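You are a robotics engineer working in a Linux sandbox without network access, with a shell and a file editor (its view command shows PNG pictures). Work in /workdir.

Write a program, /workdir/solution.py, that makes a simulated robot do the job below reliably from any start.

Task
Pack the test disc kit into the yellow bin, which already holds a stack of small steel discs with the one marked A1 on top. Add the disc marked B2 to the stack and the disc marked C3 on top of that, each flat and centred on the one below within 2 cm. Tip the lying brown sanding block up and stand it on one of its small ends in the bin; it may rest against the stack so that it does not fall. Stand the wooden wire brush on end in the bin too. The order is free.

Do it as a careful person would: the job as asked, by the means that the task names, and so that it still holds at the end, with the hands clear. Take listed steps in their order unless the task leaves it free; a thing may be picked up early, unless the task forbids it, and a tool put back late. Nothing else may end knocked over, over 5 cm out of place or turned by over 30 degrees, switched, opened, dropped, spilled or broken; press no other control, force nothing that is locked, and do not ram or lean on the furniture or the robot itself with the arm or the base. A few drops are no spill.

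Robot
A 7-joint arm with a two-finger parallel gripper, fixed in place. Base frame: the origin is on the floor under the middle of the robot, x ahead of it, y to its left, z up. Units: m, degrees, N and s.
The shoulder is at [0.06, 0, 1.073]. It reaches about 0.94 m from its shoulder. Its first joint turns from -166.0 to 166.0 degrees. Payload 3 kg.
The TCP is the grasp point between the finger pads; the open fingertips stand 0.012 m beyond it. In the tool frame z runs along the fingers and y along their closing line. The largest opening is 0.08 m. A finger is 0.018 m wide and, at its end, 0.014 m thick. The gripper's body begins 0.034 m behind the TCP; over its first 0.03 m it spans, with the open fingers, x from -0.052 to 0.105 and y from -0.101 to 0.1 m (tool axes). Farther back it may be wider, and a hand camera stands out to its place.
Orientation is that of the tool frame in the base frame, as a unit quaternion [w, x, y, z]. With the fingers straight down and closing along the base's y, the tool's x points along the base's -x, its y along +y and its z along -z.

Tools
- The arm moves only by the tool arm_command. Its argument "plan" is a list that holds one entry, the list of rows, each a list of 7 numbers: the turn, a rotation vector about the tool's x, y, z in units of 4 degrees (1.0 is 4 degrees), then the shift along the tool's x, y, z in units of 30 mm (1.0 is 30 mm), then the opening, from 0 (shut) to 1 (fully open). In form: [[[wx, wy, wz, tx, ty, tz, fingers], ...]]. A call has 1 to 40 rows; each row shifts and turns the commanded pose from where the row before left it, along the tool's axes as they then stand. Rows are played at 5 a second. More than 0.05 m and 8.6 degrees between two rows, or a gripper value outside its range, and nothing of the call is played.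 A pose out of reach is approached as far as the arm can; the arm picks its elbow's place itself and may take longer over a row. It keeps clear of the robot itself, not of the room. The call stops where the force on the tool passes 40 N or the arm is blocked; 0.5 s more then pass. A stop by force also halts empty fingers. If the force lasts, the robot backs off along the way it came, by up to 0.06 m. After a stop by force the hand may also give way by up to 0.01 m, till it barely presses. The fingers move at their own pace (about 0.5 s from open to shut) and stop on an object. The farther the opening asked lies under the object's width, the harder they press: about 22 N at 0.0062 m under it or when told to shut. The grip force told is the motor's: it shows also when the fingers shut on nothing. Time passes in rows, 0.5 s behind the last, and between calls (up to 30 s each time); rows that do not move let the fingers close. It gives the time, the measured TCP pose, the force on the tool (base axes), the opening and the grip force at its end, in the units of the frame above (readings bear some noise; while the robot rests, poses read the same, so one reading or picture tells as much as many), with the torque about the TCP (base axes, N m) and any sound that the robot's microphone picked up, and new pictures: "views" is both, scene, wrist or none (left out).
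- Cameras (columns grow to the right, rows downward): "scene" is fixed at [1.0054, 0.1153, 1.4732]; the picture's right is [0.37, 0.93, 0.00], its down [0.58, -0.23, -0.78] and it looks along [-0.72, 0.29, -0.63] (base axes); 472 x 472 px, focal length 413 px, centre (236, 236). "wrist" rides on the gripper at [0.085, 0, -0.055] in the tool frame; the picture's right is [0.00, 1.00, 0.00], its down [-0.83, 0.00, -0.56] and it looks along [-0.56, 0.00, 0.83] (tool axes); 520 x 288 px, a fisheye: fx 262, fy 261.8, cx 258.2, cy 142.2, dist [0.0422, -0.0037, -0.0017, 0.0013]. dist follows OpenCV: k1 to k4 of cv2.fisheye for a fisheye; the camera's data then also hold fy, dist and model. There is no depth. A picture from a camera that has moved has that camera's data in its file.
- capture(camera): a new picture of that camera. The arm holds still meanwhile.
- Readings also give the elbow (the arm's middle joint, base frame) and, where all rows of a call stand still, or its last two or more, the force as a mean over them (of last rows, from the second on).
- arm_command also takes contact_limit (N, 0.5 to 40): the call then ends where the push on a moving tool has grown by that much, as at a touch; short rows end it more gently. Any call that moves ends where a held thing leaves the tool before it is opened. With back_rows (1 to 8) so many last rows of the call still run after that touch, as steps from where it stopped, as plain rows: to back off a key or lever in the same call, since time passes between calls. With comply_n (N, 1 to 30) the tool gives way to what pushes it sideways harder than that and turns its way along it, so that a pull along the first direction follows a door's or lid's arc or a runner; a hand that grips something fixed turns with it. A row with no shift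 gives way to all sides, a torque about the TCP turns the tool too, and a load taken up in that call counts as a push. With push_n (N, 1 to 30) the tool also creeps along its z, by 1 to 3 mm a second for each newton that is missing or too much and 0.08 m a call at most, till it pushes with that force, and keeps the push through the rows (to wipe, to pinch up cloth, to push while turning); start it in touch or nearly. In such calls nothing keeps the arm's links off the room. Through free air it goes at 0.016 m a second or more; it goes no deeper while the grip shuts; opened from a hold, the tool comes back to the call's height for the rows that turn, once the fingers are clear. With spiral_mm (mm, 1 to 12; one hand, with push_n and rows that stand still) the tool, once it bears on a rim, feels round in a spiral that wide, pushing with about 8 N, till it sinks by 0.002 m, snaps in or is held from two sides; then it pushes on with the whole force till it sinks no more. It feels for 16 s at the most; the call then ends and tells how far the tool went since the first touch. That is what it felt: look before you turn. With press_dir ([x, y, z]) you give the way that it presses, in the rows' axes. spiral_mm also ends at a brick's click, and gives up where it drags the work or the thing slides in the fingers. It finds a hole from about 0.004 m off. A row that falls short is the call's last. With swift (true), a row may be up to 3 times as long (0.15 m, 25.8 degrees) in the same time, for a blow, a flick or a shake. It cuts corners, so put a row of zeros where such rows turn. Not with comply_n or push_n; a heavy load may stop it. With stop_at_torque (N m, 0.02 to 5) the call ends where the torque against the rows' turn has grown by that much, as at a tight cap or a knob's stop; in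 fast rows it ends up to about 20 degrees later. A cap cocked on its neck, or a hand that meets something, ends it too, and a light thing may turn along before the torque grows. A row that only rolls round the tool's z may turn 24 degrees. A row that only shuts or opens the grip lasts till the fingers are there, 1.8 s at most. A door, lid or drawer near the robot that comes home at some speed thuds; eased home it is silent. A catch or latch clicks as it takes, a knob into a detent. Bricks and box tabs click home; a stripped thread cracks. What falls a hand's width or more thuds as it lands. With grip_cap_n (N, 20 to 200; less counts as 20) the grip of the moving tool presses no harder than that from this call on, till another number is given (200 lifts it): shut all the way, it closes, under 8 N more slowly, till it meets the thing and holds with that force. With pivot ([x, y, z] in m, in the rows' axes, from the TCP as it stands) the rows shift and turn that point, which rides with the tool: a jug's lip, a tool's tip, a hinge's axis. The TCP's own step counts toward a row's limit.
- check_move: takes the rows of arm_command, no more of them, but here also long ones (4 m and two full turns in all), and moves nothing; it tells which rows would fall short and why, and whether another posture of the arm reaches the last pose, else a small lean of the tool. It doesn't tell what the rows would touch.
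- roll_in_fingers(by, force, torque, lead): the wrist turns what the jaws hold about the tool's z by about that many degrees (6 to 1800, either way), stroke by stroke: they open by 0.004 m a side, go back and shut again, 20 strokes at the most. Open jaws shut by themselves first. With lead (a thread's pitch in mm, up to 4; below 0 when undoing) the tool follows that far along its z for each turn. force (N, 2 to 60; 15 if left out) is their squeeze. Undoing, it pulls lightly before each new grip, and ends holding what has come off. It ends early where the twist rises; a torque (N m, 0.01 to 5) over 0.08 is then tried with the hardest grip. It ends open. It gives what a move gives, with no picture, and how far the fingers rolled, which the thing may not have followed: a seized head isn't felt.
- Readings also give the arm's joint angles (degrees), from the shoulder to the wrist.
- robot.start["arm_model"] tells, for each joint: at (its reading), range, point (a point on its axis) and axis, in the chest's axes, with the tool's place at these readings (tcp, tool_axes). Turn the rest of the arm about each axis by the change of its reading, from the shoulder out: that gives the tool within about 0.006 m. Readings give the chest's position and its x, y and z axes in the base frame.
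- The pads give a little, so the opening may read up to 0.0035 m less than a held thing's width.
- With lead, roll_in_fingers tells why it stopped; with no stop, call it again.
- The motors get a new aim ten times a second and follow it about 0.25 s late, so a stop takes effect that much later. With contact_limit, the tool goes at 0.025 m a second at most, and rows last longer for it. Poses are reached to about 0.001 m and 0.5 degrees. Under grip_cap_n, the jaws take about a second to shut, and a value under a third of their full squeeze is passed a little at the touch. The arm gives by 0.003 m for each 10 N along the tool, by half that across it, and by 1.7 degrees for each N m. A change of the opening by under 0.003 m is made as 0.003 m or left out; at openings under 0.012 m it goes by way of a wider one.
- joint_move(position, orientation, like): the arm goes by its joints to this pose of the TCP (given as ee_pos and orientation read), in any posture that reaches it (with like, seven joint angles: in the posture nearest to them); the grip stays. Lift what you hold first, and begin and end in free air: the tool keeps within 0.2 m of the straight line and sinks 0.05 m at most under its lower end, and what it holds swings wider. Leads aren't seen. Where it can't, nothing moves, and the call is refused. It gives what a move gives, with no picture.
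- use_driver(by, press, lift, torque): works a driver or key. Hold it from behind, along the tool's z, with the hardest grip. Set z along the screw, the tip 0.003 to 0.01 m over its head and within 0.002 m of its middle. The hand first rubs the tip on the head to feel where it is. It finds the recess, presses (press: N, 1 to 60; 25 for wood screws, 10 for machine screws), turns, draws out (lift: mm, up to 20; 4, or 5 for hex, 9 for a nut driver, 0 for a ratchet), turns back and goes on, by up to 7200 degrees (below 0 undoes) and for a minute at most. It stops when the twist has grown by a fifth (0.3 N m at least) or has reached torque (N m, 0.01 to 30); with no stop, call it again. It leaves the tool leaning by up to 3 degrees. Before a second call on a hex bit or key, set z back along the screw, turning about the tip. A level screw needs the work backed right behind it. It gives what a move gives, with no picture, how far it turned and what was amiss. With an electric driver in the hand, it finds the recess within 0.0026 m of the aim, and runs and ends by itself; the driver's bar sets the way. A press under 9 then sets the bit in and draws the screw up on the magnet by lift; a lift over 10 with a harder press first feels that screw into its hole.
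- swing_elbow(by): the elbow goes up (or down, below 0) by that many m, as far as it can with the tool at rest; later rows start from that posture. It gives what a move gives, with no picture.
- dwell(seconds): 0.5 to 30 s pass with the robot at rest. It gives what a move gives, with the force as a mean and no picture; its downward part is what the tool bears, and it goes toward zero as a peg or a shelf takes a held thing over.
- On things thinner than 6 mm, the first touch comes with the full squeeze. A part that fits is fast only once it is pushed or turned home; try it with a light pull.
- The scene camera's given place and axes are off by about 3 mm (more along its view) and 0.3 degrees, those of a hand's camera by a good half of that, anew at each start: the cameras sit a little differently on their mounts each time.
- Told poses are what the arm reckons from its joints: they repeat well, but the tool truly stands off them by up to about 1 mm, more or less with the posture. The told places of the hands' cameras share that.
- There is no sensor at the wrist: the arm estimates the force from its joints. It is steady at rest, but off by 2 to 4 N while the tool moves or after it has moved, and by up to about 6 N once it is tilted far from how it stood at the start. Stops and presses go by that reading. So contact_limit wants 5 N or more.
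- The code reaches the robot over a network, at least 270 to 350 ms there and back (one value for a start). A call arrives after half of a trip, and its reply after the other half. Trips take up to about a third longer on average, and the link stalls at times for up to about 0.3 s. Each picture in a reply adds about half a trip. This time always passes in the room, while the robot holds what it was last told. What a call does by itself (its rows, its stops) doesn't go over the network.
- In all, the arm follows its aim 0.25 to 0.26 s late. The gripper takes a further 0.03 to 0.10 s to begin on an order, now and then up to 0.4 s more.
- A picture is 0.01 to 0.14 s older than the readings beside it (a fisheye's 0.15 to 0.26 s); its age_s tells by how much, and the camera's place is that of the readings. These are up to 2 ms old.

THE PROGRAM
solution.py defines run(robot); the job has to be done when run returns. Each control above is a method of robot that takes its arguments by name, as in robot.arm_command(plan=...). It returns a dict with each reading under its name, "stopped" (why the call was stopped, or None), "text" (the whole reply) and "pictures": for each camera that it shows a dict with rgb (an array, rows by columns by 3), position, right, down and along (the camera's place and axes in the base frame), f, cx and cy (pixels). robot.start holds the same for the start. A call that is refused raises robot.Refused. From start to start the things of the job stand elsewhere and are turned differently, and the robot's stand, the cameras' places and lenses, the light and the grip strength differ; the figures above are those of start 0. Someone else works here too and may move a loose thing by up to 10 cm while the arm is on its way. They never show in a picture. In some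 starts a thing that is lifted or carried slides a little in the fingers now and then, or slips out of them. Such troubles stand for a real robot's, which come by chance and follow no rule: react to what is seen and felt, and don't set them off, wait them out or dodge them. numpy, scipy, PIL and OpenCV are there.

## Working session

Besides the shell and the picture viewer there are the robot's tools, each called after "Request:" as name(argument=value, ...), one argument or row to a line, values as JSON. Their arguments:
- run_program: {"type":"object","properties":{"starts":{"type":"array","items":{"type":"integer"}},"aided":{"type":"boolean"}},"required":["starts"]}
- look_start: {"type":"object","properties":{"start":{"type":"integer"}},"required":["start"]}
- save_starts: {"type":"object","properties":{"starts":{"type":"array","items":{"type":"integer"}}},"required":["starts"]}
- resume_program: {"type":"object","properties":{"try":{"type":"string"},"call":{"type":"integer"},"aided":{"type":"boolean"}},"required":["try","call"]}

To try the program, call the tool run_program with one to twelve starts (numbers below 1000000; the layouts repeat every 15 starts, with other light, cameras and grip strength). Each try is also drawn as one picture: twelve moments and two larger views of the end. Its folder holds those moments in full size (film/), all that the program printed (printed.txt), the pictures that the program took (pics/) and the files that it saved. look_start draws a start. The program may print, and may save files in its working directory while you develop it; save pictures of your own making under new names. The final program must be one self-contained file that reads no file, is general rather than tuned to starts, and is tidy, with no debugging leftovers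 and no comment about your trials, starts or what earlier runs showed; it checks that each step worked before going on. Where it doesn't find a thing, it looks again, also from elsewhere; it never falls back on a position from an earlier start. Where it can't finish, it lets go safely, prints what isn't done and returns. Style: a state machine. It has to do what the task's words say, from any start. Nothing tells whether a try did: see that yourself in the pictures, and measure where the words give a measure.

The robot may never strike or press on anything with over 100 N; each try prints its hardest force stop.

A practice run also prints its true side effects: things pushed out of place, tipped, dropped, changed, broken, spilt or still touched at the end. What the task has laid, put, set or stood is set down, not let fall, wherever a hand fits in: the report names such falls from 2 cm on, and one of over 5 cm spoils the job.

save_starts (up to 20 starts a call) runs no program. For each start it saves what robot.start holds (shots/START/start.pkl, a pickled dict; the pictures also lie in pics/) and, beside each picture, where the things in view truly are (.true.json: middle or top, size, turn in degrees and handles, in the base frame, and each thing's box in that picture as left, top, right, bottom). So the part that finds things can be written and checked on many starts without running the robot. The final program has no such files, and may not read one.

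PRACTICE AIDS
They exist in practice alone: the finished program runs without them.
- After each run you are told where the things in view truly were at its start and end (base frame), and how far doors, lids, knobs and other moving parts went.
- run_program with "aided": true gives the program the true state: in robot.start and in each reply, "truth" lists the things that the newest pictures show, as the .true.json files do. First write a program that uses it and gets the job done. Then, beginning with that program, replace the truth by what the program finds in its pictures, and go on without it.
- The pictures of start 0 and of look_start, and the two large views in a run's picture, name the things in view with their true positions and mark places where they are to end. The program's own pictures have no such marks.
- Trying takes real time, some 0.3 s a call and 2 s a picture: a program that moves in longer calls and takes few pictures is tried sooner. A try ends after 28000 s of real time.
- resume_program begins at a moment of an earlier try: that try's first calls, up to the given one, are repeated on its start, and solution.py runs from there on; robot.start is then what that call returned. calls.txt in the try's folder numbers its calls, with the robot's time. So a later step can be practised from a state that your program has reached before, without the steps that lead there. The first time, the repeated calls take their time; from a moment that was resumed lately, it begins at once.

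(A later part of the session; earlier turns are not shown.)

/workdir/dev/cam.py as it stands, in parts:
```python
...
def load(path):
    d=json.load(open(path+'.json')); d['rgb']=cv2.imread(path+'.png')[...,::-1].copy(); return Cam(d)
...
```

```bash
cd /workdir; cat src/50_job.py
```

```text
# ---------------------------------------------------------------------------- the job

ITEMS = {"B2": DISC, "C3": DISC, "block": BLOCK, "brush": BRUSH}
UNDER = {"B2": "A1", "C3": "B2"}
TASKS = {"B2": "disc B2 is not on the stack", "C3": "disc C3 is not on the stack",
         "block": "the sanding block does not stand in the bin", "brush": "the wire brush does not stand in the bin"}
MAX_SETBACKS = 8
WORK_AREA = np.array([0.4, 0.4, TABLE])


class State(Enum):
    FIND_BIN = auto()
    SURVEY = auto()
    CHOOSE = auto()
    FIND = auto()
    PLAN = auto()
    DRAG = auto()
    GRASP = auto()
    LIFT = auto()
    CARRY = auto()
    SET_DOWN = auto()
    PUT_BACK = auto()
    CHECK = auto()
    FINISH = auto()
    END = auto()


class Job:
    """Each state is the method of its name and returns the next state."""

    def __init__(self, robot):
        self.robot, self.arm = robot, Arm(robot)
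        self.eyes = Eyes(self.arm)
        self.box = None                                 # the bin's pose
        self.packed = {}                                # poses in the bin's frame, by name
        self.places = {item: [] for item in ITEMS}      # where to look first for each item
        self.table = []                                 # points known to lie over the table
        self.setbacks = Counter()
        self.item = self.thing = self.views = self.room = self.move = self.chosen = self.held = self.goal = None
        self.banned = []

    def run(self):
        state = State.FIND_BIN
        while state is not State.END:
            state = self.step(state)
        undone = [task for item, task in TASKS.items() if item not in self.packed]
        print("Not done: " + "; ".join(undone) + "." if undone else "The kit is packed.")

    def step(self, state):
        try:
            return getattr(self, state.name.lower())()
        except (self.robot.Refused, RuntimeError, ValueError) as fault:
            if state is State.FINISH:
                then = State.END
            elif state is State.PUT_BACK or not self.packed or self.setbacks[self.item] > MAX_SETBACKS:
                then = State.FINISH
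            else:
                then = State.PUT_BACK if self.loaded() else State.CHOOSE
            return self.setback(f"{state.name} broke off ({fault})", then)

    # ---- what is known

    @property
    def shape(self):
        return ITEMS[self.item]

    def solids(self):
        inside = [(ITEMS.get(name, DISC), self.box @ pose) for name, pose in self.packed.items()]
        return [(BIN, self.box), *inside] if self.box else []

    def free_air(self):
        return max([FREE_AIR] + [np.vstack(parts_at(*solid))[:, 2].max() + 0.07 for solid in self.solids()])

    def in_bin(self, point):
        return depth_inside(self.box.apply(BIN.parts[0]), point) > 0

    def loaded(self):
        return self.arm.opening == 0 and self.arm.width > 0.005

    def holding(self, within=0.006):
        return abs(self.arm.width - self.move.width) < within

    def rests(self, item, in_bin):
        """The heights and tilts at which the item may be at rest, the likeliest last."""
        ground = TABLE + BIN_FLOOR * in_bin
        if ITEMS[item] is DISC:
            on_stack = [self.box.p[2] + self.packed[UNDER[item]].p[2] + DISC_HEIGHT] if in_bin else []
            return [Pose(z * Z, np.eye(3)) for z in [ground + DISC_HEIGHT / 2, *on_stack]]
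        if ITEMS[item] is BLOCK:
            return [Pose((ground + height / 2) * Z, tilt) for height, tilt in zip(BLOCK_SIZE, (ON_END, ON_SIDE, np.eye(3)))]
        return [Pose((ground + 0.02) * Z, np.eye(3))]

    def setback(self, reason, then):
        print(f"{self.item or 'bin'}: {reason}")
        self.setbacks[self.item] += 1
        return then

    # ---- looking

    def look(self, target, offset, **options):
        return self.eyes.look(target, offset, self.free_air(), **options)

    def look_from_both_sides(self, target, side, height):
        views = [self.look(target, way * side + height * Z) for way in (-1, 1)]
        return [view for view in views if view]

    def wide_views(self):
        """The scene camera's view, then wrist views from high up all over the work area."""
        yield self.eyes.scene()
        for offset in [np.zeros(3), *ring(0.27, 0, 6)]:
            view = self.look(WORK_AREA + offset, 0.45 * Z)
            if view:
                yield view

    def candidates(self, item, view):
        """Points outside the bin where the view may show the item."""
        found = find_shape(ITEMS[item], self.rests(item, False)[-1], [view], WORK_AREA, 0.6)
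        return [pose.p for score, pose in found if score > 0.36 and not self.in_bin(pose.p)]

    def hints(self):
        yield from list(self.places[self.item])
        for view in self.wide_views():
            view.hide([self.box.apply(np.vstack(BIN.parts))] + [part for s in self.solids() for part in parts_at(*s)])
            yield from self.candidates(self.item, view)

    def identify(self, disc, view):
        """Reads the disc's mark, from nearer by where the first view does not show it clearly."""
        mark = read_mark(disc, [view])
        if mark is None and self.arm.feel(above(self.arm.pose.shifted(-0.1 * Z), (), self.free_air() - 0.055)):
            mark = read_mark(disc, [self.eyes.wrist()])
        return mark

    def still_at(self, thing, within, least_fit):
        """The thing's pose in a new wrist view, or None where it is not that near to this pose."""
        view = self.eyes.wrist()
        seen = fit(self.shape, thing, [view], (0.005, 0.005, 0, 0, 0, 0 if self.shape is DISC else 3),
                   reaches=(14, 8, 5, 3, 2, 2))
        if fits(self.shape, seen, [view]) < least_fit or seen.gap(thing)[0] > within:
            return None
        return None if self.shape is DISC and read_mark(seen, [view]) not in (None, self.item) else seen

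    def measure_hold(self):
        """Finds how the thing sits in the fingers; returns the view, with that thing blanked out."""
        view, tool = self.eyes.wrist(), self.arm.pose
        guess = tool @ self.held
        if self.shape is BRUSH:
            hangs = [guess.turned(turn(tool.R[:, 1], by), guess.apply(BRUSH_GRIP)) for by in range(-45, 46)]
            guess = max(hangs, key=lambda hang: wood_match(hang, view))
        spin = 0 if self.shape is DISC else 2
        seen = fit(self.shape, guess, [view], (0.005, 0.001, 0.004, 1, 3, spin), tool.R, (16, 10, 6, 3, 3, 2, 2))
        if fits(self.shape, seen, [view]) > 0.6:
            self.held = tool.inverse() @ seen
        view.hide(parts_at(self.shape, tool @ self.held) + [(tool @ self.held).apply(BRISTLES)] * (self.shape is BRUSH))
        return view

    def aim(self, view):
        """Centres a disc's goal on the disc below; false where the view does not show the stack and
        the bin where they were."""
        top = self.box @ self.packed[next(name for name in ("C3", "B2", "A1") if name in self.packed)]
        seen = fit(DISC, top, [view], (0.004, 0.004, 0, 0, 0, 0))
        stack, walls = agreement(DISC, seen, view), agreement(BIN, self.box, view)
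        if self.shape is DISC and stack > 0.7:
            self.goal = Pose(seen.p + DISC_HEIGHT * Z, self.goal.R)
            return True
        return not (stack < 0.35 or walls < 0.35)

    # ---- states

    def find_bin(self):
        for wide in self.wide_views():
            spot = find_yellow(wide, WORK_AREA, 0.7)
            view = None if spot is None else self.look(spot, 0.45 * Z)
            for box in locate(BIN, [Pose(TABLE * Z, np.eye(3))], [view], spot) if view else []:
                self.box = box
                return State.CHECK if self.packed else State.SURVEY
        return self.setback("not found", State.FINISH)

    def survey(self):
        """Looks at the stack with the hand turned four ways."""
        centre = self.box.apply([0, 0.06, 0.08])
        views = [self.look(centre, 0.23 * Z, rolls=(roll - 20, roll, roll + 20)) for roll in range(0, 360, 90)]
        views = [view for view in views if view]
        tops = [Pose((TABLE + BIN_FLOOR + (count - 0.5) * DISC_HEIGHT) * Z, np.eye(3)) for count in range(2, 6)]
        stack = self.eyes.calibrate(tops, centre, views)
        if stack:
            self.box = fit(BIN, self.box, views, ON_A_LEVEL, reaches=(20, 12, 6, 3, 2, 2))
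        if not stack or fits(BIN, self.box, views) < 0.8:
            return self.setback("its stack was not made out", State.FIND_BIN if self.setbacks[None] < 3 else State.FINISH)
        self.packed["A1"] = self.box.inverse() @ stack
        self.table += list(self.box.apply(BIN.parts[0]))
        first = View(self.robot.start["pictures"]["scene"])
        self.places = {item: self.candidates(item, first) for item in ITEMS}
        return State.CHOOSE

    def choose(self):
        """An item that gives trouble waits for the others, but the tall brush always comes last."""
        ready = [item for item in ITEMS if item not in self.packed and UNDER.get(item, "A1") in self.packed
                 and self.setbacks[item] < MAX_SETBACKS]
        if not ready:
            return State.FINISH
        item = min(ready, key=lambda item: (item == "brush", self.setbacks[item] > MAX_SETBACKS / 2))
        if item != self.item:
            self.item, self.banned = item, []
        return State.FIND

    def find(self):
        if self.arm.opening < FULL_OPENING:
            self.arm.set_fingers(FULL_OPENING)
        tried = []
        for hint in self.hints():
            if any(np.linalg.norm(level(hint - point)) < 0.03 for point in tried):
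                continue
            tried.append(hint)
            view = self.look(level(hint) + (TABLE + 0.02) * Z, (0.29 if self.shape is DISC else 0.34) * Z)
            for thing in locate(self.shape, self.rests(self.item, self.in_bin(hint)), [view], hint) if view else []:
                mark = self.identify(thing, view) if self.shape is DISC else self.item
                if mark:
                    self.places[mark] = [thing.p]
                    self.table += list(np.vstack(parts_at(self.shape, thing)))
                    tried.append(thing.p)
                if mark == self.item:
                    self.thing, self.views = thing, [view]
                    return State.PLAN
        self.places[self.item] = []
        self.setbacks[self.item] += 3
        return self.setback("not found", State.CHECK)

    def plan(self):
        centre = self.thing.apply(BRUSH_GRIP / 2) if self.shape is BRUSH else self.thing.p
        side = np.cross(Z, unit(level(centre - self.arm.model.shoulder)))
        views = self.look_from_both_sides(centre, 0.1 * side, 0.35)
        thing = fit(self.shape, self.thing, views + self.views, ON_A_LEVEL)
        if not views or not max(agreement(self.shape, thing, view) for view in views) > 0.65:
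            return self.setback("no longer where it was seen", State.CHOOSE)
        self.thing, self.room = thing, Room(self.solids(), views + self.views, self.shape, thing)
        self.move = self.move_for(thing)
        self.chosen = make_plan(self.arm.model, self.room, self.move, self.banned)
        lying = self.shape is not DISC and abs(thing.R[2, 0]) < 0.5 and not self.in_bin(thing.p)
        cramped = self.chosen and self.chosen.crowding > (1.2 if self.shape is BLOCK else 3)
        if lying and (not self.chosen or (cramped and self.setbacks[self.item] < MAX_SETBACKS / 2)):
            drag = drag_move(self.arm.model, self.room, self.move, thing, np.array(self.table))
            way = make_plan(self.arm.model, self.room, drag)
            if way:
                self.move, self.chosen = drag, way
                return State.DRAG
        if self.chosen:
            return State.GRASP
        self.banned = []
        self.setbacks[self.item] += 2
        return self.setback("no room for the hand", State.CHOOSE)

    def move_for(self, thing):
        if self.shape is DISC:
            return stack_move(thing, self.box @ self.packed[UNDER[self.item]])
        if self.shape is BRUSH:
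            return brush_move(thing, self.box, [pose for shape, pose in self.solids() if shape is DISC])
        if abs(thing.R[2, 0]) > 0.5:
            return block_move(thing, self.box)
        return tip_move(thing, free_spots(self.room, thing, np.array(self.table)))

    def approach(self):
        """Brings the open hand close to the thing and looks once more; the tool's pose for the grip."""
        arm, thing, grip = self.arm, self.chosen.thing, self.chosen.grip
        tool = thing @ grip.tool
        arm.set_fingers(self.move.opening)
        high = above(overhead(tool), (), self.free_air())
        if not (self.eyes.rise(self.free_air()) and arm.jump(high, self.chosen.posture) and arm.feel(backed_off(tool))):
            self.banned.append(tool)
            return None
        seen = self.still_at(thing, 0.012, 0.75)
        if seen is None:
            return None
        self.thing = seen
        return seen @ grip.tool

    def withdraw(self):
        """Takes the open hand back along the fingers and then up."""
        self.arm.move(backed_off(self.arm.pose), speed=0.08)
        self.eyes.rise(self.free_air())

    def let_go(self):
        self.arm.set_fingers(self.move.opening, rows=6)
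        self.withdraw()

    def drag(self):
        arm, tool = self.arm, self.approach()
        if tool is None:
            return self.setback("could not get at it", State.CHOOSE)
        cost, _ = weigh_goals(arm.model, self.room, self.move, self.chosen.grip.held)
        goal = self.move.goals[cost.argmin()][1]
        if arm.feel(backed_off(tool, 0.01)) and self.still_at(self.thing, 0.008, 0.5):
            arm.feel(backed_off(tool, -0.006), speed=0.012, limit=6)
        if abs(arm.pose.p[2] - tool.p[2]) < 0.005:
            arm.move((goal @ self.chosen.grip.tool).at_height(arm.pose.p[2]), speed=0.04, push_n=8)
            self.places[self.item] = [goal.p]
        self.withdraw()
        return self.setback("drawn into the open", State.CHOOSE)

    def grasp(self):
        arm, tool = self.arm, self.approach()
        if tool is None:
            return self.setback("could not get at it, or it has moved", State.CHOOSE)
        if not arm.feel(backed_off(tool, APPROACH - 0.005), tool):
            self.banned.append(tool)
            self.withdraw()
            return self.setback("the hand met something", State.CHOOSE)
        if self.still_at(self.thing, 0.008, 0.5):
            self.held = self.chosen.grip.held
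            arm.set_fingers(0, rows=8, grip_cap_n=20 if self.shape is BRUSH else 200)
            if self.holding(0.0025):
                return State.LIFT
            arm.set_fingers(self.move.opening)
        self.withdraw()
        return self.setback("not between the fingers", State.CHOOSE)

    def lost(self):
        self.places[self.item] = [self.arm.pose.apply(self.held.p)]
        self.arm.set_fingers(self.move.opening)
        return self.setback("slipped out of the fingers", State.CHOOSE)

    def lift(self):
        self.arm.move(*lift_route(self.shape, self.thing, self.chosen.grip, self.arm.model.shoulder), speed=0.1)
        if not self.holding():
            return self.lost()
        self.measure_hold()
        return State.CARRY

    def hover(self, tool):
        return above(tool, parts_at(self.shape, self.held))

    def transport(self, tool):
        """Carries the load to above the pose, turning the short or the long way round, else by the joints."""
        arm, hover = self.arm, self.hover(tool)
        height = max(arm.pose.p[2], hover.p[2])
        start, end = arm.pose.at_height(height), hover.at_height(height)
        extra = -360 * np.sign(rotation_vector(end.R @ start.R.T)[2])
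        long_way = [start.towards(end, share).turned(turn(Z, extra * share)) for share in np.arange(1, 13) / 12]
        for route in ([start, end, hover], [start, *long_way, hover]):
            if arm.strain_along(*route, tool) < 1.2 * STRAIN_LIMIT and arm.can_follow(*route):
                if arm.move(*route) and arm.strain_along(tool) < 1.5 * STRAIN_LIMIT:
                    return True
                break
        posture = arm.model.solve([tool])[0][0]
        return (arm.move(arm.pose.at_height(height + 0.06)) and arm.jump(end.shifted(0.06 * Z), posture)
                and arm.move(hover))

    def carry(self):
        arm, held = self.arm, self.held
        cost, postures = weigh_goals(arm.model, self.room, self.move, held)
        if not np.isfinite(cost).any() or self.setbacks[self.item] >= MAX_SETBACKS:
            return self.setback("cannot be put down as it is held", State.PUT_BACK)
        best = np.argmin(cost + travel(arm.joints, postures))
        extra, self.goal = self.move.goals[best]
        self.move.goals[best] = (extra + 0.5, self.goal)    # a second try will favour another goal
        arrived = self.transport(self.goal @ held.inverse())
        if not self.holding():
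            return self.lost()
        view = self.measure_hold()
        if not arrived:
            return self.setback("could not be carried there", State.CARRY)
        if np.any(np.array(held.gap(self.held)) > (0.012, 6)):
            return self.setback("has shifted in the fingers", State.CARRY)
        if self.in_bin(self.goal.p) and not self.aim(view):
            return self.setback("the bin is not where it was", State.PUT_BACK)
        return State.SET_DOWN

    def set_down(self):
        arm, goal = self.arm, self.goal
        route = [goal.shifted(0.012 * Z)]
        if self.shape is BRUSH:
            goal = goal.turned(turn(-self.box.R[:, 0], 9.5), goal.apply(BRUSH_FOOT) + 0.03 * Z)
            goal = goal.shifted((self.box.p[2] + BIN_FLOOR - goal.apply(BRUSH_FOOT)[2]) * Z)
            route = [self.goal.shifted(0.02 * Z), goal.shifted(0.012 * Z)]
        *route, tool = [pose @ self.held.inverse() for pose in (*route, goal)]
        hover = self.hover(route[0])
        clear = arm.move(hover, speed=0.06) and arm.feel(*route, limit=6)
        landed = clear and not arm.feel(tool.shifted(-0.012 * Z), speed=0.012, limit=5) and arm.reading["stopped"]
        if not self.holding():
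            return self.lost()
        if not landed:
            arm.move(arm.pose.at_height(hover.p[2]), speed=0.06)
            self.measure_hold()
            return self.setback("did not land where it should", State.CARRY)
        self.let_go()
        self.places[self.item], self.banned = [goal.p], []
        if not self.in_bin(goal.p):
            self.setbacks[self.item] += 1
            return State.CHOOSE
        self.packed[self.item] = self.box.inverse() @ goal
        return State.CHECK

    def put_back(self):
        """Sets the thing down where it was taken.  The brush lands on its head and is laid down about it."""
        arm, tool = self.arm, self.thing @ self.chosen.grip.tool
        self.banned.append(tool)
        if self.shape is BRUSH:
            tool = handle_arc(self.thing, tool, self.slope(tool))[-1]
        if self.transport(tool) or arm.move(self.hover(arm.pose), self.hover(tool)):
            arm.feel(tool.shifted(-0.025 * Z), limit=6)
        for _ in range(5 if self.shape is BRUSH else 0):
            self.measure_hold()
            if arm.feel(*handle_arc(arm.pose @ self.held, arm.pose, -self.slope(arm.pose))):
                break
        self.let_go()
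        return State.CHECK

    def slope(self, tool):
        return angle_between((tool @ self.held).R[:, 0], self.thing.R[:, 0])

    def check(self):
        """Looks into the bin and keeps as packed only what stands there as it should."""
        views = self.look_from_both_sides(self.box.apply([0, 0.02, 0.1]), 0.09 * self.box.R[:, 0], 0.28)
        box = fit(BIN, self.box, views, ON_A_LEVEL, reaches=(14, 8, 5, 3, 2, 2))
        if fits(BIN, box, views) < 0.75:
            return self.setback("the bin has moved", State.FIND_BIN if self.setbacks[self.item] < MAX_SETBACKS else State.FINISH)
        if box.gap(self.box)[0] > 0.0025 or box.gap(self.box)[1] > 1.2:
            self.box = box
        for item in [item for item in ITEMS if item in self.packed and not (item == "B2" and "C3" in self.packed)]:
            pose = self.seen_packed(item, views)
            if pose:
                self.packed[item] = self.box.inverse() @ pose
            else:
                self.places[item] = [self.box.apply(self.packed.pop(item).p)]
                self.item = item
                self.setback("does not stand as it should", None)
        return State.CHOOSE

    def seen_packed(self, item, views):
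        shape, pose = ITEMS[item], self.box @ self.packed[item]
        if shape is DISC:
            below = self.box @ self.packed[UNDER[item]]
            found = locate(DISC, [pose], views, pose.p, 0.06)
            return found[0] if found and np.linalg.norm(level(found[0].p - below.p)) < 0.012 else None
        guesses, most = [pose], 15
        if shape is BRUSH:
            foot, most = pose.apply(BRUSH_FOOT), 25
            guesses = [pose.turned(self.box.R @ turn(X, -back) @ turn(Y, aside) @ self.box.R.T, foot)
                       for back, aside in product((0, 5, 10), (-4, 0, 4))]
        seen = max([fit(shape, guess, views, (0.008, 0.008, 0.002, 4, 4, 8)) for guess in guesses],
                   key=lambda guess: fits(shape, guess, views))
        lean = angle_between(seen.R[:, 0], np.sign(seen.R[2, 0]) * Z)
        return seen if fits(shape, seen, views) > 0.5 and lean < most else None

    def finish(self):
        if self.loaded():
            self.arm.feel(self.arm.pose.at_height(TABLE))
            self.let_go()
        self.eyes.rise(self.free_air())
        return State.END


def run(robot):
    Job(robot).run()
```

```bash
cd /workdir; ls runs | tail -20; cat dev/harness.py; cat dev/x1.py; cat dev/replay.py; cat dev/calls.py; cat /tmp/s3.py; cat dev/sub.py
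```

```text
021_start119
022_start122
022_start124
022_start125
022_start126
022_start127
022_start128
022_start129
022_start130
022_start131
022_start132
022_start133
022_start135
023_start11
023_start13
023_start2
023_start3
023_start4
023_start6
023_start9


# ================= dev harness (never in the final file) =================
import pickle as _pickle, time as _time, traceback as _tb


class _Rec:
    def __init__(s, robot):
        s._r, s.start, s.Refused, s.log, s.truth = robot, robot.start, robot.Refused, [], {}
        s.out = open('trace.txt', 'w'); s.note(robot.start)
    def note(s, r):
        if r.get('truth'): s.truth = r['truth']
    def say(s, *a):
        print(*a, file=s.out, flush=True)
    def __getattr__(s, name):
        def call(**k):
            try: r = getattr(s._r, name)(**k)
            except s.Refused as e:
                s.log.append((name, k, str(e))); s.say('   ', len(s.log), name, 'REFUSED', str(e)[:150]); raise
            s.log.append((name, k, r)); s.note(r)
            if r.get('stopped'): s.say('   ', len(s.log), name, 'STOP', r['stopped'][:60], r.get('ee_pos'), r.get('force'), r.get('gripper_width'))
            if 'heard' in r.get('text', ''): s.say('   ', len(s.log), 'SOUND')
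            return r
        return call


_NAMES = {'disc': 'steel test disc', 'bin': 'parts bin'}


def _miss(rec, shape, pose):
    if not rec.truth: return ''
    c = [o for o in rec.truth if o['name'] == _NAMES.get(shape.name, shape.name)]
    p = pose.p + (0.062 * Z if shape is BIN else 0)
    if not c: return ''
    o = min(c, key=lambda o: np.linalg.norm(o['centre'] - p))
    return f"{np.round(1000 * (p - o['centre']), 1).tolist()} tilt {o['tilt']}"


def _layout(robot):
    """index of the layout, from the start's truth (aided experiments only)"""
    B = [(.11, .67), (.31, .47), (.25, .55), (.26, .47), (.23, .45), (.18, .51), (.18, .53), (.16, .53), (.24, .59), (.49, .36), (.07, .67), (.22, .40), (.24, .52), (.26, .49), (.29, .44)]
    yaw = [179, 60, -125, 55, 45, -48, -158, 142, -105, -40, 45, 10, -138, 69, -176]
    b = [o for o in robot.start.get('truth') or [] if o['name'] == 'parts bin']
    return int(np.argmin([np.linalg.norm(np.subtract(p, b[0]['centre'][:2])) + abs(y - b[0]['yaw']) / 300 for p, y in zip(B, yaw)])) if b else None


def experiment(job, layout, rec): pass


def run(robot):
    rec = _Rec(robot); job = Job(rec); state = State.FIND_BIN; t0 = _time.time()
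    global fits
    aim0 = Job.aim
    def aim(self, view):
        top = self.box @ self.packed[next(name for name in ("C3", "B2", "A1") if name in self.packed)]
        s = fit(DISC, top, [view], (0.004, 0.004, 0, 0, 0, 0))
        seen.append(f'AIM {agreement(DISC, s, view):.2f} {agreement(BIN, self.box, view):.2f} {np.round(1000 * (s.p - top.p)[:2], 1)}')
        return aim0(self, view)
    Job.aim = aim
    plain = fits
    seen = []
    def fits(shape, pose, views):
        v = plain(shape, pose, views); seen.append(f'{shape.name[:3]}{v:.2f}'); return v
    go0 = job.let_go
    def let_go():
        b = job.box.inverse() @ job.arm.pose @ job.held
        if job.shape is BRUSH: seen.append(f'foot {np.round(1000 * b.apply(BRUSH_FOOT), 1)} back {np.degrees(np.arcsin(-b.R[1, 0])):.1f}')
        go0()
    job.let_go = let_go
    experiment(job, _layout(robot), rec)
    try:
        while state is not State.END:
            del seen[:]
            nxt = job.step(state); extra = ''
            if state is State.SURVEY and job.box: extra = f'mount {np.round(1000 * job.eyes.mount_error, 1)} bin {_miss(rec, BIN, job.box)} A1 {"A1" in job.packed and _miss(rec, DISC, job.box @ job.packed["A1"])}'
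            if state in (State.FIND, State.PLAN, State.GRASP) and job.thing: extra = f'miss {_miss(rec, job.shape, job.thing)} w {job.arm.width}'
            if state is State.PLAN and job.chosen: extra += f' cost {job.chosen.cost:.2f} crowd {job.chosen.crowding:.2f} lean {angle_between((job.chosen.thing @ job.chosen.grip.tool).R[:, 2], -Z):.0f} held {np.round(job.chosen.grip.held.R[[0, 1], [0, 1]], 2)}'
            if state in (State.LIFT, State.CARRY):
                d = job.held @ job.chosen.grip.held.inverse()
                extra = f'miss {_miss(rec, job.shape, job.arm.pose @ job.held)} slid {np.round(1000 * (job.held.p - job.chosen.grip.held.p), 1)} {np.round(rotation_vector(d.R), 1)} w {job.arm.width}'
            if state is State.CHECK: extra = ' '.join(f'{k} {np.round(1000 * v.p).tolist()} {_miss(rec, ITEMS.get(k, DISC), job.box @ v)}' + (f' foot {np.round(1000 * v.apply(BRUSH_FOOT), 1)} back {np.degrees(np.arcsin(-v.R[1, 0])):.1f}' if k == 'brush' else '') for k, v in job.packed.items() if k == job.item)
            if state is not State.CHOOSE: rec.say(len(rec.log), f't={job.arm.reading["clock"]:.0f}', job.item, state.name, '->', nxt.name, extra, ' '.join(seen[-5:]))
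            state = nxt
    except Exception:
        rec.say(_tb.format_exc()); print(_tb.format_exc()[-600:])
    print('packed', list(job.packed))
    rec.say('real', round(_time.time() - t0))
    _pickle.dump((robot.start, rec.log), open('rec.pkl', 'wb'))


def experiment(job, layout, rec):
    """brush only: forced flipped grip; forced drags; forced put back"""
    global BRUSH_HOLDS, drag_move
    for k in ('B2', 'C3', 'block'): job.setbacks[k] = 99
    if layout in (2, 3, 6, 13): BRUSH_HOLDS = BRUSH_HOLDS[3:]
    if layout in (4, 9):
        plan0, todo = job.plan, {4: [(0, .07, 0), (0, -.07, 0), (.06, 0, 30)], 9: [(0, -.08, 0), (-.05, .05, -30)]}[layout]
        def plan():
            nxt = plan0()
            if not todo or nxt is not State.GRASP: return nxt
            dx, dy, yaw = todo.pop(0); t = job.thing
            if (t.R @ [0, 1, 0]) @ level(t.p) > 0: dy = -dy
            tips = Pose(t.apply(0.06 * X), turn(Z, heading(t.R[:, 0])) @ DOWN).at_height(TABLE + 0.052)
            grips = [firm_grip(*t.inverse() @ tips.turned(turn(Z, y))) for y in (-90, 90)]
            job.move = Move(BRUSH, 0.055, 0, grips, [t], [(0, t.turned(turn(Z, yaw), tips.p).shifted(t.R @ [dx, dy, 0]))])
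            job.chosen = make_plan(job.arm.model, job.room, job.move)
            rec.say('DRAG TO', job.move.goals[0][1].p, heading(job.move.goals[0][1].R[:, 0]))
            return State.DRAG if job.chosen else State.CHOOSE
        job.plan = plan
    if layout in (11, 6):
        down0, n = job.set_down, [0]
        def set_down():
            n[0] += 1
            return State.PUT_BACK if n[0] == 1 else down0()
        job.set_down = set_down
import pickle,sys,glob,numpy as np,cv2
sys.path.insert(0,'/workdir/dev')
from data import src
from draw import overlay
from mont import mont
def G(): return src('10','15','20','22','30','40','45','50')
class Refused(Exception): pass
class Replay:
    Refused=Refused
    def __init__(s,run,pos=0):
        s.start,s.log=pickle.load(open(f'/workdir/runs/{run}/rec.pkl','rb')); s.pos=pos
    def __getattr__(s,name):
        def call(**k):
            n,kk,r=s.log[s.pos]
            assert n==name,(s.pos,n,name)
            s.pos+=1
            if isinstance(r,str): raise Refused(r)
            return r
        return call
    def reading(s,i):
        while i>=0:
            r=s.log[i][2]
            if isinstance(r,dict) and 'ee_pos' in r: return r
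            i-=1
        return s.start
    def pic(s,i): return list(s.log[i][2]['pictures'].values())[0]
    def truth(s,i,name): return [o for o in s.log[i][2]['truth'] if o['name']==name]
    def view(s,g,i,mount=np.zeros(3)):
        r=s.reading(i); w,x,y,z=r['orientation']
        tool=g['Pose'](np.array(r['ee_pos']),g['Rotation'].from_quat([x,y,z,w]).as_matrix())
        p=s.pic(i)
        return g['View'](p,[tool.apply(a) for a in g['finger_parts'](r['gripper_width'])] if p.get('model')=='fisheye' else (),np.array(mount))
def upto(run,calls,code=None):
    """replays whole states until the one that would pass `calls`; returns g, job, state"""
    g={}; f=code or f'/workdir/runs/{run}/solution.py'
    exec(compile(open(f).read(),f,'exec'),g)
    r=Replay(run); job=g['Job'](r); state=list(g['State'])[0]
    while r.pos<calls: state=getattr(job,state.name.lower())()
    return g,job,state
import sys; sys.path.insert(0,'/workdir/dev')
from replay import *
import re
r=Replay(sys.argv[1])
for i in range(int(sys.argv[2]),int(sys.argv[3])):
    n,k,x=r.log[i]
    if isinstance(x,str): print(i,n,'REFUSED',x); continue
    odd=[l[:230] for l in x['text'].splitlines() if re.match('out of|the forearm|heard|would',l)]
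    print(i,n,{a:b for a,b in k.items() if a not in('plan','position','orientation','like')},len(k.get('plan',[[]])[0]),*[x[a] for a in('ee_pos','force','gripper_width','joint angles') if a in x],(x['stopped'] or '')[:30],*odd)
import sys; sys.path.insert(0,'/workdir/dev')
from replay import *
r=Replay(sys.argv[1]); idx=[int(a) for a in sys.argv[3:]]
if not idx: print([i for i,(n,k,_) in enumerate(r.log) if n=='capture'])
else: mont([r.pic(i)['rgb'][...,::-1].copy() for i in idx],3,'/tmp/a.png',float(sys.argv[2]))
def sub(p,a,b):
    p='/workdir/src/'+p if not p.startswith(('/','dev')) else p
    s=open(p).read(); assert s.count(a)==1,(p,s.count(a),a[:70]); open(p,'w').write(s.replace(a,b))
def between(p,a,b,new):
    p='/workdir/src/'+p
    s=open(p).read(); i=s.index(a); j=s.index(b,i) if b else len(s); open(p,'w').write(s[:i]+new+s[j:])
```

```bash
cd /workdir; cat runs/023_start9/trace.txt | cut -c1-220 | head -80; cat dev/mc.py
```

```text
3 t=4 None FIND_BIN -> SURVEY  bin0.97 bin0.87
11 t=19 None SURVEY -> CHOOSE mount [ 0.5 -0.4 -3.3] bin [0.4, -0.9, 0.0] tilt 0 A1 [0.9, 0.1, 0.0] tilt 0 dis0.69 dis0.93 dis1.00 dis0.82 bin0.94
13 t=25 brush FIND -> PLAN miss [-0.1, 0.2, 0.0] tilt 0 w 0.0799 wir1.00 wir0.59
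DRAG TO [ 0.83628537 -0.04591805  0.82      ] -78.76419176776717
17 t=30 brush PLAN -> DRAG miss [-0.2, 0.5, 0.0] tilt 0 w 0.0799 cost 2.80 crowd 0.02 lean 0 held [-0.  0.] 
28 t=56 brush DRAG -> CHOOSE  wir1.00 wir1.00
31 t=61 brush FIND -> PLAN miss [0.0, 0.8, 0.0] tilt 0 w 0.0799 wir1.00 wir0.58
DRAG TO [ 0.81089152 -0.00787747  0.82      ] -108.5803418726554
35 t=66 brush PLAN -> CHOOSE miss [-0.2, 1.0, 0.0] tilt 0 w 0.0799 
37 t=70 brush FIND -> PLAN miss [-0.2, 0.5, 0.0] tilt 0 w 0.0799 wir1.00 wir0.59
41 t=76 brush PLAN -> GRASP miss [-0.2, 0.4, 0.0] tilt 0 w 0.0799 cost 0.78 crowd 0.04 lean 15 held [0. 1.] 
48 t=100 brush GRASP -> LIFT miss [-0.0, -0.9, 0.0] tilt 0 w 0.0236 wir1.00 wir0.93
50 t=107 brush LIFT -> CARRY miss [-1.1, 1.2, 0.3] tilt 39 slid [-36.5   0.4  -0.5] [  0.1 -18.8  -0.2] w 0.0227 wir0.72
53 t=114 brush CARRY -> SET_DOWN miss [-1.3, -2.2, 2.1] tilt 88 slid [-34.7   0.2  -0.3] [ -0.  -19.4  -0.2] w 0.0227 wir0.93 AIM 1.00 1.00 [ 0.1 -0.1]
57 t=124 brush SET_DOWN -> CARRY  wir0.95
59 t=127 brush CARRY -> CARRY miss [-2.0, -3.1, 5.5] tilt 96 slid [-31.9   0.1  -3.3] [ -0.2 -18.4  -0.1] w 0.0227 wir0.94
61 t=129 brush CARRY -> CARRY miss [-1.0, -1.9, 6.9] tilt 96 slid [-31.5   0.   -4.5] [ -0.2 -18.6   0.1] w 0.0227 wir0.94
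63 t=132 brush CARRY -> CARRY miss [-1.3, -2.0, 8.0] tilt 96 slid [-31.1   0.1  -5.6] [ -0.2 -18.7   0.1] w 0.0227 wir0.93
65 t=134 brush CARRY -> CARRY miss [-1.1, -2.6, 7.9] tilt 96 slid [-31.1   0.2  -6.5] [ -0.2 -18.6   0.1] w 0.0227 wir0.94
67 t=137 brush CARRY -> CARRY miss [-1.6, -2.4, 10.1] tilt 95 slid [-30.3   0.3  -7.3] [ -0.2 -18.3   0.2] w 0.0227 wir0.96
69 t=139 brush CARRY -> CARRY miss [-1.9, -2.3, 11.3] tilt 95 slid [-29.2  -0.   -8.2] [ -0.2 -18.    0.4] w 0.0227 wir0.97
69 t=139 brush CARRY -> PUT_BACK miss [-1.9, -2.3, 11.3] tilt 95 slid [-29.2  -0.   -8.2] [ -0.2 -18.    0.4] w 0.0227 
    74 arm_command STOP stopped in row 5: the force on the tool changed by as much a [0.4, 0.324, 1.0481] [-2.2, -1.1, -1.4] 0.0227
    76 arm_command STOP stopped in row 4: the force on the tool changed by as much a [0.3942, 0.3181, 1.0486] [-0.8, 0.2, 1.2] 0.0227
    78 arm_command STOP stopped in row 3: the force on the tool changed by as much a [0.3916, 0.3149, 1.0486] [-1.5, 0.5, -0.1] 0.0227
    80 arm_command STOP stopped in row 5: the force on the tool changed by as much a [0.3836, 0.3053, 1.0478] [-0.6, -1.6, 2.2] 0.0227
    82 arm_command STOP stopped in row 4: the force on the tool changed by as much a [0.3764, 0.297, 1.0465] [0.3, -1.8, -1.2] 0.0227
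84 t=168 brush PUT_BACK -> CHECK  wir0.97 wir0.97 wir0.98 wir0.98 foot [-50.3 -86.   16.3] back -8.8
88 t=173 brush CHECK -> CHOOSE  bin0.91
88 t=173 brush FINISH -> END  
real 572
"""planning Monte Carlo on made-up layouts: python dev/mc.py item n seed"""
import sys,pickle,time; sys.path.insert(0,'/workdir/dev')
from replay import *
g=G(); globals().update({k:g[k] for k in 'Pose turn X Y Z BIN DISC BLOCK BRUSH TABLE parts_at depth_inside Room make_plan level angle_between ON_END'.split()})
start=Replay('022_start124').start
class R0: pass
def uv(u,v,z): return np.array([(u+v)/2**.5,(v-u)/2**.5,z])
def outline(shape,pose):
    P=np.vstack(parts_at(shape,pose)); h=g['ConvexHull'](P[:,:2]); c=P[h.vertices]
    return np.vstack([a+(b-a)*t for a,b in zip(c,np.roll(c,-1,0)) for t in np.linspace(0,1,8)])
def gap(a,b):
    A,B=outline(*a),outline(*b)
    if depth_inside(A,B).max()>0 or depth_inside(B,A).max()>0: return -1
    return np.linalg.norm((A[:,None]-B[None])[...,:2],axis=2).min()
RANGES={'bin':(BIN,(-.43,-.08),(.44,.6),0),'brush':(BRUSH,(-.17,.16),(.7,.88),.02),'block':(BLOCK,(-.11,.32),(.41,.6),.015),'B2':(DISC,(-.23,.26),(.47,.84),.01),'C3':(DISC,(-.23,.26),(.47,.84),.01)}
def layout(rng,moved):
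    L={}
    for n,(s,ur,vr,z) in RANGES.items():
        while 1:
            p=Pose(uv(rng.uniform(*ur),rng.uniform(*vr),TABLE+z),turn(Z,rng.uniform(0,360)))
            if n==moved: p=p.shifted(turn(Z,rng.uniform(0,360))@X*rng.uniform(0,.1))
            if all(gap((s,p),o)>0.02 for o in L.values()) and np.linalg.norm(p.p[:2]-[.06,0])<.84: break
        L[n]=(s,p)
    return L
class Fake:
    def __init__(s,things): s.things=things
    def at(s,layer,grid):
        if layer=='blue': return np.zeros(grid.shape[:2])
        return np.all([depth_inside(np.vstack(parts_at(*t)),grid)<-0.004 for t in s.things],axis=0)*1.0
def problem(L,item):
    r=R0(); r.start=start; job=g['Job'](r); job.item=item; job.box=L['bin'][1]
    order=['A1','B2','C3','block','brush']; done=order[:order.index(item)]
    for k,n in enumerate(done): job.packed[n]=Pose(np.array([0,.07,.074+.02*k]),np.eye(3)) if k<3 else Pose(np.array([0,-.03,.059]),turn(Z,90)@ON_END)
    job.thing=L[item][1]; job.views=[Fake([v for k,v in L.items() if k not in done])]
    job.table=list(np.vstack([np.vstack(parts_at(*v)) for v in L.values()]))
    job.room=Room(job.solids(),job.views,job.shape,job.thing); job.move=job.move_for(job.thing)
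    return job
if __name__=='__main__':
    item,n,seed=sys.argv[1],int(sys.argv[2]),int(sys.argv[3]); bad=0; costs=[]; t=time.time()
    for k in range(seed,seed+n):
        L=layout(np.random.default_rng(k),item); job=problem(L,item); p=make_plan(job.arm.model,job.room,job.move); note=''
        if item in('block','brush') and (not p or p.crowding>(1.2 if item=='block' else 3)):
            d=make_plan(job.arm.model,job.room,g['drag_move'](job.arm.model,job.room,job.move,job.thing,np.array(job.table))); note='drag' if d else 'NO DRAG'; p=d or p
        if not p or p.crowding>2.5 or note:
            bad+=not p; s=job.arm.model.shoulder
            print(k,'NONE' if not p else 'crowd %.1f'%p.crowding,note,'gap %.3f'%gap(L[item],L['bin']),'r %.2f'%np.linalg.norm(level(job.thing.p-s)),'yaw %.0f'%((g['heading'](job.thing.R[:,0])-g['heading'](job.thing.p-s)+180)%360-180),
                  'bin r %.2f yaw %.0f'%(np.linalg.norm(level(job.box.p-s)),(g['heading'](job.box.R[:,1])-g['heading'](job.box.p-s)+180)%360-180),flush=True)
        if p: costs.append(p.cost)
    print(item,'none',bad,'of',n,'cost',np.percentile(costs,[50,90,99]).round(2),'%.1fs each'%((time.time()-t)/n))
```

```bash
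cd /workdir; python dev/calls.py 023_start9 44 62; cat runs/023_start6/trace.txt | cut -c1-200 | head -40
```

```text
44 capture {'camera': 'wrist'} 0 
45 arm_command {'contact_limit': 8} 12 [0.8181, 0.0612, 0.8325] [-1.2, -0.5, -0.5] 0.05 [15.2, 49.6, -12.8, 85.3, 19.3, 32.6, 71.7] 
46 capture {'camera': 'wrist'} 0 
47 arm_command {'grip_cap_n': 20} 8 [0.8179, 0.0611, 0.8324] [-1.4, -0.5, -0.6] 0.0236 [15.2, 49.5, -12.9, 85.3, 19.3, 32.6, 71.7] 
48 arm_command {} 33 [0.6538, -0.0729, 1.1943] [-0.7, -0.1, -1.2] 0.0227 [19.3, 2.2, -18.3, 101.9, -30.0, 72.6, 88.6] 
49 capture {'camera': 'wrist'} 0 
50 check_move {} 7 
51 arm_command {} 22 [0.5129, 0.4549, 1.1861] [-1.1, -1.1, -2.1] 0.0227 [40.8, 38.0, 9.9, 43.7, -7.0, 117.7, -2.0] 
52 capture {'camera': 'wrist'} 0 
53 arm_command {} 1 [0.5143, 0.4596, 1.1886] [-0.1, -0.6, -2.2] 0.0227 [41.8, 42.5, 9.7, 35.5, -7.2, 121.7, -2.1] 
54 arm_command {'contact_limit': 6} 33 [0.5319, 0.4797, 1.0572] [-1.5, -2.0, -2.6] 0.0227 [44.1, 60.0, 7.9, 24.2, -8.3, 122.9, -2.6]  out of reach, approached as far as the arm can: row 32 (row 32: the arm is stretched; short by 0.003 m and 1.0 degrees)
55 arm_command {} 11 [0.5316, 0.4795, 1.0612] [-1.2, -1.0, -3.1] 0.0227 [43.9, 58.8, 7.9, 25.9, -8.1, 122.3, -2.5]  out of reach, approached as far as the arm can: row 1 (row 1: the arm is stretched; short by 0.008 m and 0.0 degrees)
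56 capture {'camera': 'wrist'} 0 
57 arm_command {} 7 [0.5304, 0.4781, 1.0688] [-1.0, -0.7, -1.6] 0.0227 [44.6, 56.2, 4.8, 29.3, -5.6, 121.2, -3.0]  out of reach, approached as far as the arm can: row 1 (row 1: the arm is stretched; short by 0.018 m and 0.0 degrees)
58 capture {'camera': 'wrist'} 0 
59 arm_command {} 6 [0.5292, 0.4771, 1.072] [-0.8, -1.1, -1.3] 0.0227 [45.5, 55.3, 2.0, 30.4, -3.4, 121.0, -3.6]  out of reach, approached as far as the arm can: row 1 (row 1: the arm is stretched; short by 0.026 m and 0.0 degrees)
60 capture {'camera': 'wrist'} 0 
61 arm_command {} 6 [0.5279, 0.4759, 1.0768] [-0.3, -1.6, -3.3] 0.0227 [46.7, 53.6, -1.5, 32.7, -0.9, 120.3, -4.3]  out of reach, approached as far as the arm can: row 1 (row 1: the arm is stretched; short by 0.024 m and 0.0 degrees)
3 t=3 None FIND_BIN -> SURVEY  bin0.97 bin0.87
11 t=22 None SURVEY -> CHOOSE mount [-0.9 -1.4 -0.4] bin [0.9, 1.4, 0.0] tilt 0 A1 [0.4, -0.3, 0.0] tilt 0 dis0.78 dis0.70 dis1.00 dis0.87 bin0.92
13 t=27 brush FIND -> PLAN miss [1.2, -0.6, 0.0] tilt 0 w 0.0801 wir1.00 wir0.58
17 t=32 brush PLAN -> GRASP miss [1.2, -0.5, 0.0] tilt 0 w 0.0801 cost 1.47 crowd 0.15 lean 0 held [-0.09 -1.  ] 
21 t=48 brush GRASP -> CHOOSE miss [65.2, -51.5, 0.0] tilt 0 w 0.0501 wir0.00
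26 t=54 brush FIND -> PLAN miss [0.0, -1.6, 0.0] tilt 0 w 0.0801 wir1.00 wir0.61
30 t=60 brush PLAN -> GRASP miss [-0.3, -1.5, 0.0] tilt 0 w 0.0801 cost 1.20 crowd 0.61 lean 0 held [-0.09 -1.  ] 
39 t=80 brush GRASP -> CHOOSE miss [-1.8, -1.4, 0.0] tilt 0 w 0.0501 wir0.84 wir0.77
42 t=83 brush FIND -> PLAN miss [-0.5, -1.1, 0.0] tilt 0 w 0.0801 wir1.00 wir0.58
46 t=88 brush PLAN -> GRASP miss [-0.8, -1.1, 0.0] tilt 0 w 0.0801 cost 1.18 crowd 0.58 lean 0 held [-0.09 -1.  ] 
55 t=109 brush GRASP -> CHOOSE miss [-2.1, -1.7, 0.0] tilt 0 w 0.0501 wir0.84 wir0.78
58 t=113 brush FIND -> PLAN miss [-0.4, -1.1, 0.0] tilt 0 w 0.0801 wir1.00 wir0.58
62 t=118 brush PLAN -> GRASP miss [-0.6, -1.1, 0.0] tilt 0 w 0.0801 cost 1.13 crowd 0.54 lean 0 held [-0.09 -1.  ] 
71 t=138 brush GRASP -> CHOOSE miss [-2.0, -1.6, 0.0] tilt 0 w 0.0501 wir0.84 wir0.77
74 t=141 brush FIND -> PLAN miss [-0.3, -0.8, 0.0] tilt 0 w 0.0801 wir1.00 wir0.59
78 t=146 brush PLAN -> GRASP miss [-0.4, -1.0, 0.0] tilt 0 w 0.0801 cost 1.13 crowd 0.54 lean 0 held [-0.09 -1.  ] 
87 t=166 brush GRASP -> CHOOSE miss [-1.9, -1.4, 0.0] tilt 0 w 0.0501 wir0.84 wir0.77
90 t=169 brush FIND -> PLAN miss [-0.3, -1.2, 0.0] tilt 0 w 0.0801 wir1.00 wir0.59
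94 t=175 brush PLAN -> GRASP miss [-0.8, -1.4, 0.0] tilt 0 w 0.0801 cost 1.18 crowd 0.58 lean 0 held [-0.09 -1.  ] 
103 t=195 brush GRASP -> CHOOSE miss [-2.1, -2.0, 0.0] tilt 0 w 0.0501 wir0.83 wir0.78
106 t=199 brush FIND -> PLAN miss [-0.5, -1.0, 0.0] tilt 0 w 0.0801 wir1.00 wir0.59
110 t=204 brush PLAN -> GRASP miss [-0.5, -1.1, 0.0] tilt 0 w 0.0801 cost 1.18 crowd 0.58 lean 0 held [-0.09 -1.  ] 
119 t=223 brush GRASP -> CHOOSE miss [-2.4, -2.0, 0.0] tilt 0 w 0.0501 wir0.84 wir0.79
122 t=227 brush FIND -> PLAN miss [-0.7, -1.1, 0.0] tilt 0 w 0.0801 wir1.00 wir0.58
126 t=232 brush PLAN -> GRASP miss [-0.8, -1.2, 0.0] tilt 0 w 0.0801 cost 1.13 crowd 0.54 lean 0 held [-0.09 -1.  ] 
135 t=252 brush GRASP -> CHOOSE miss [-1.7, -1.6, 0.0] tilt 0 w 0.0501 wir0.84 wir0.77
135 t=252 brush FINISH -> END  
real 699
```

```bash
cd /workdir; grep -h "slid" runs/02[0-2]*/trace.txt | grep -v brush | python3 -c "
import sys,re,numpy as np
rows=[]
for l in sys.stdin:
    m=re.search(r'(\w+) (LIFT|CARRY) .*slid \[(.*?)\] \[(.*?)\] w ([\d.]+)',l)
    if m: rows.append((m[1],m[2],np.array(m[3].split(),float),np.array(m[4].split(),float),float(m[5])))
print(len(rows))
for r in rows:
    if np.linalg.norm(r[2])>4 or np.linalg.norm(r[3])>4: print(r)
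"; ls runs/022_start124; cat runs/022_start124/calls.txt | head -5; grep -il "slip\|slid" runs/*/printed.txt runs/*/*.json 2>/dev/null | head
```

```text
296
('C3', 'CARRY', array([ 3.4,  0. , -2.5]), array([-0.1, -1. , -0. ]), 0.0678)
('block', 'LIFT', array([ 2.7, -0.1, -3. ]), array([ 0.1,  1.5, -0.4]), 0.0614)
('block', 'CARRY', array([ 3. ,  0.1, -2.9]), array([ 0.1,  1.5, -0.2]), 0.0614)
('block', 'LIFT', array([-2.1, -0.7,  4.2]), array([-0.2, -0.2, -0.9]), 0.0297)
('block', 'LIFT', array([-3.2,  0.5,  2.5]), array([0.4, 0. , 0.4]), 0.0297)
('block', 'LIFT', array([ 3.7,  0.4, -3.1]), array([0.2, 1.4, 0.2]), 0.0614)
('block', 'CARRY', array([ 4.2, -0.3, -2.9]), array([-0.2,  1.5,  0.8]), 0.0614)
('block', 'LIFT', array([-2. ,  0.5,  3.8]), array([ 0.7, -0.2,  0.4]), 0.0296)
('C3', 'CARRY', array([ 3.3,  0. , -3.1]), array([ 0. , -0.9, -0. ]), 0.0673)
('B2', 'CARRY', array([ 2.8, -0.3, -3.2]), array([-0. , -1.6,  0. ]), 0.0675)
('block', 'LIFT', array([ 0.8, -1. , -3.8]), array([ 0.1, -0.8,  0.1]), 0.0616)
('block', 'CARRY', array([ 0.8, -0.9, -4.6]), array([-0.3, -0.3,  0.1]), 0.0616)
('block', 'LIFT', array([-2.2, -0.4,  4. ]), array([ 0.3,  0.4, -0.3]), 0.0297)
calls.txt
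film
film.png
pics
printed.txt
rec.pkl
solution.py
trace.txt
1 0.2 s capture
2 2.4 s joint_move
3 2.8 s capture
4 6.9 s joint_move
5 7.2 s capture
runs/002_start1/printed.txt
```

```bash
cd /workdir; python3 -c "
import json,glob
for s in (0,4,9):
    f=glob.glob(f'shots/{s}/pics/*scene*.true.json') or glob.glob(f'shots/{s}/*scene*.true.json')
    d=json.load(open(f[0]))
    d=d if isinstance(d,list) else d.get('things',d)
    for o in d: print(s,{k:v for k,v in o.items() if k in('name','centre','size','yaw','label','mark')})
"; ls shots/0 shots/0/pics
```

```text
0 {'name': 'steel test disc', 'centre': [0.44, 0.745, 0.81], 'size': [0.068, 0.068, 0.02], 'yaw': 133.0}
0 {'name': 'steel test disc', 'centre': [0.109, 0.595, 0.874], 'size': [0.068, 0.068, 0.02], 'yaw': 89.0}
0 {'name': 'steel test disc', 'centre': [0.327, 0.554, 0.81], 'size': [0.068, 0.068, 0.02], 'yaw': -151.0}
0 {'name': 'sanding block', 'centre': [0.578, 0.247, 0.815], 'size': [0.11, 0.062, 0.03], 'yaw': -180.0}
0 {'name': 'parts bin', 'centre': [0.11, 0.665, 0.862], 'size': [0.15, 0.235, 0.125], 'yaw': 179.0}
0 {'name': 'wire brush', 'centre': [0.528, 0.513, 0.82], 'size': [0.266, 0.03, 0.04], 'yaw': -157.0}
0 {'name': 'steel test disc', 'centre': [0.109, 0.595, 0.854], 'size': [0.068, 0.068, 0.02], 'yaw': 89.0}
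0 {'name': 'steel test disc', 'centre': [0.109, 0.595, 0.834], 'size': [0.068, 0.068, 0.02], 'yaw': 89.0}
4 {'name': 'steel test disc', 'centre': [0.424, 0.241, 0.81], 'size': [0.068, 0.068, 0.02], 'yaw': 3.0}
4 {'name': 'steel test disc', 'centre': [0.184, 0.495, 0.874], 'size': [0.068, 0.068, 0.02], 'yaw': -45.0}
4 {'name': 'steel test disc', 'centre': [0.323, 0.549, 0.81], 'size': [0.068, 0.068, 0.02], 'yaw': 83.0}
4 {'name': 'sanding block', 'centre': [0.604, 0.157, 0.815], 'size': [0.11, 0.062, 0.03], 'yaw': 5.0}
4 {'name': 'parts bin', 'centre': [0.233, 0.445, 0.862], 'size': [0.15, 0.235, 0.125], 'yaw': 45.0}
4 {'name': 'wire brush', 'centre': [0.555, 0.527, 0.82], 'size': [0.266, 0.03, 0.04], 'yaw': -42.0}
9 {'name': 'steel test disc', 'centre': [0.571, -0.021, 0.81], 'size': [0.068, 0.068, 0.02], 'yaw': -84.0}
9 {'name': 'steel test disc', 'centre': [0.538, 0.409, 0.874], 'size': [0.068, 0.068, 0.02], 'yaw': -130.0}
9 {'name': 'steel test disc', 'centre': [0.709, 0.176, 0.81], 'size': [0.068, 0.068, 0.02], 'yaw': 92.0}
9 {'name': 'sanding block', 'centre': [0.483, -0.14, 0.815], 'size': [0.11, 0.062, 0.03], 'yaw': 89.0}
9 {'name': 'parts bin', 'centre': [0.493, 0.356, 0.862], 'size': [0.15, 0.235, 0.125], 'yaw': -40.0}
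9 {'name': 'wire brush', 'centre': [0.758, -0.062, 0.82], 'size': [0.266, 0.03, 0.04], 'yaw': -79.0}
shots/0:
pics
start.pkl

shots/0/pics:
000_scene.json
000_scene.png
000_scene.true.json
000_wrist.json
000_wrist.png
000_wrist.true.json
```

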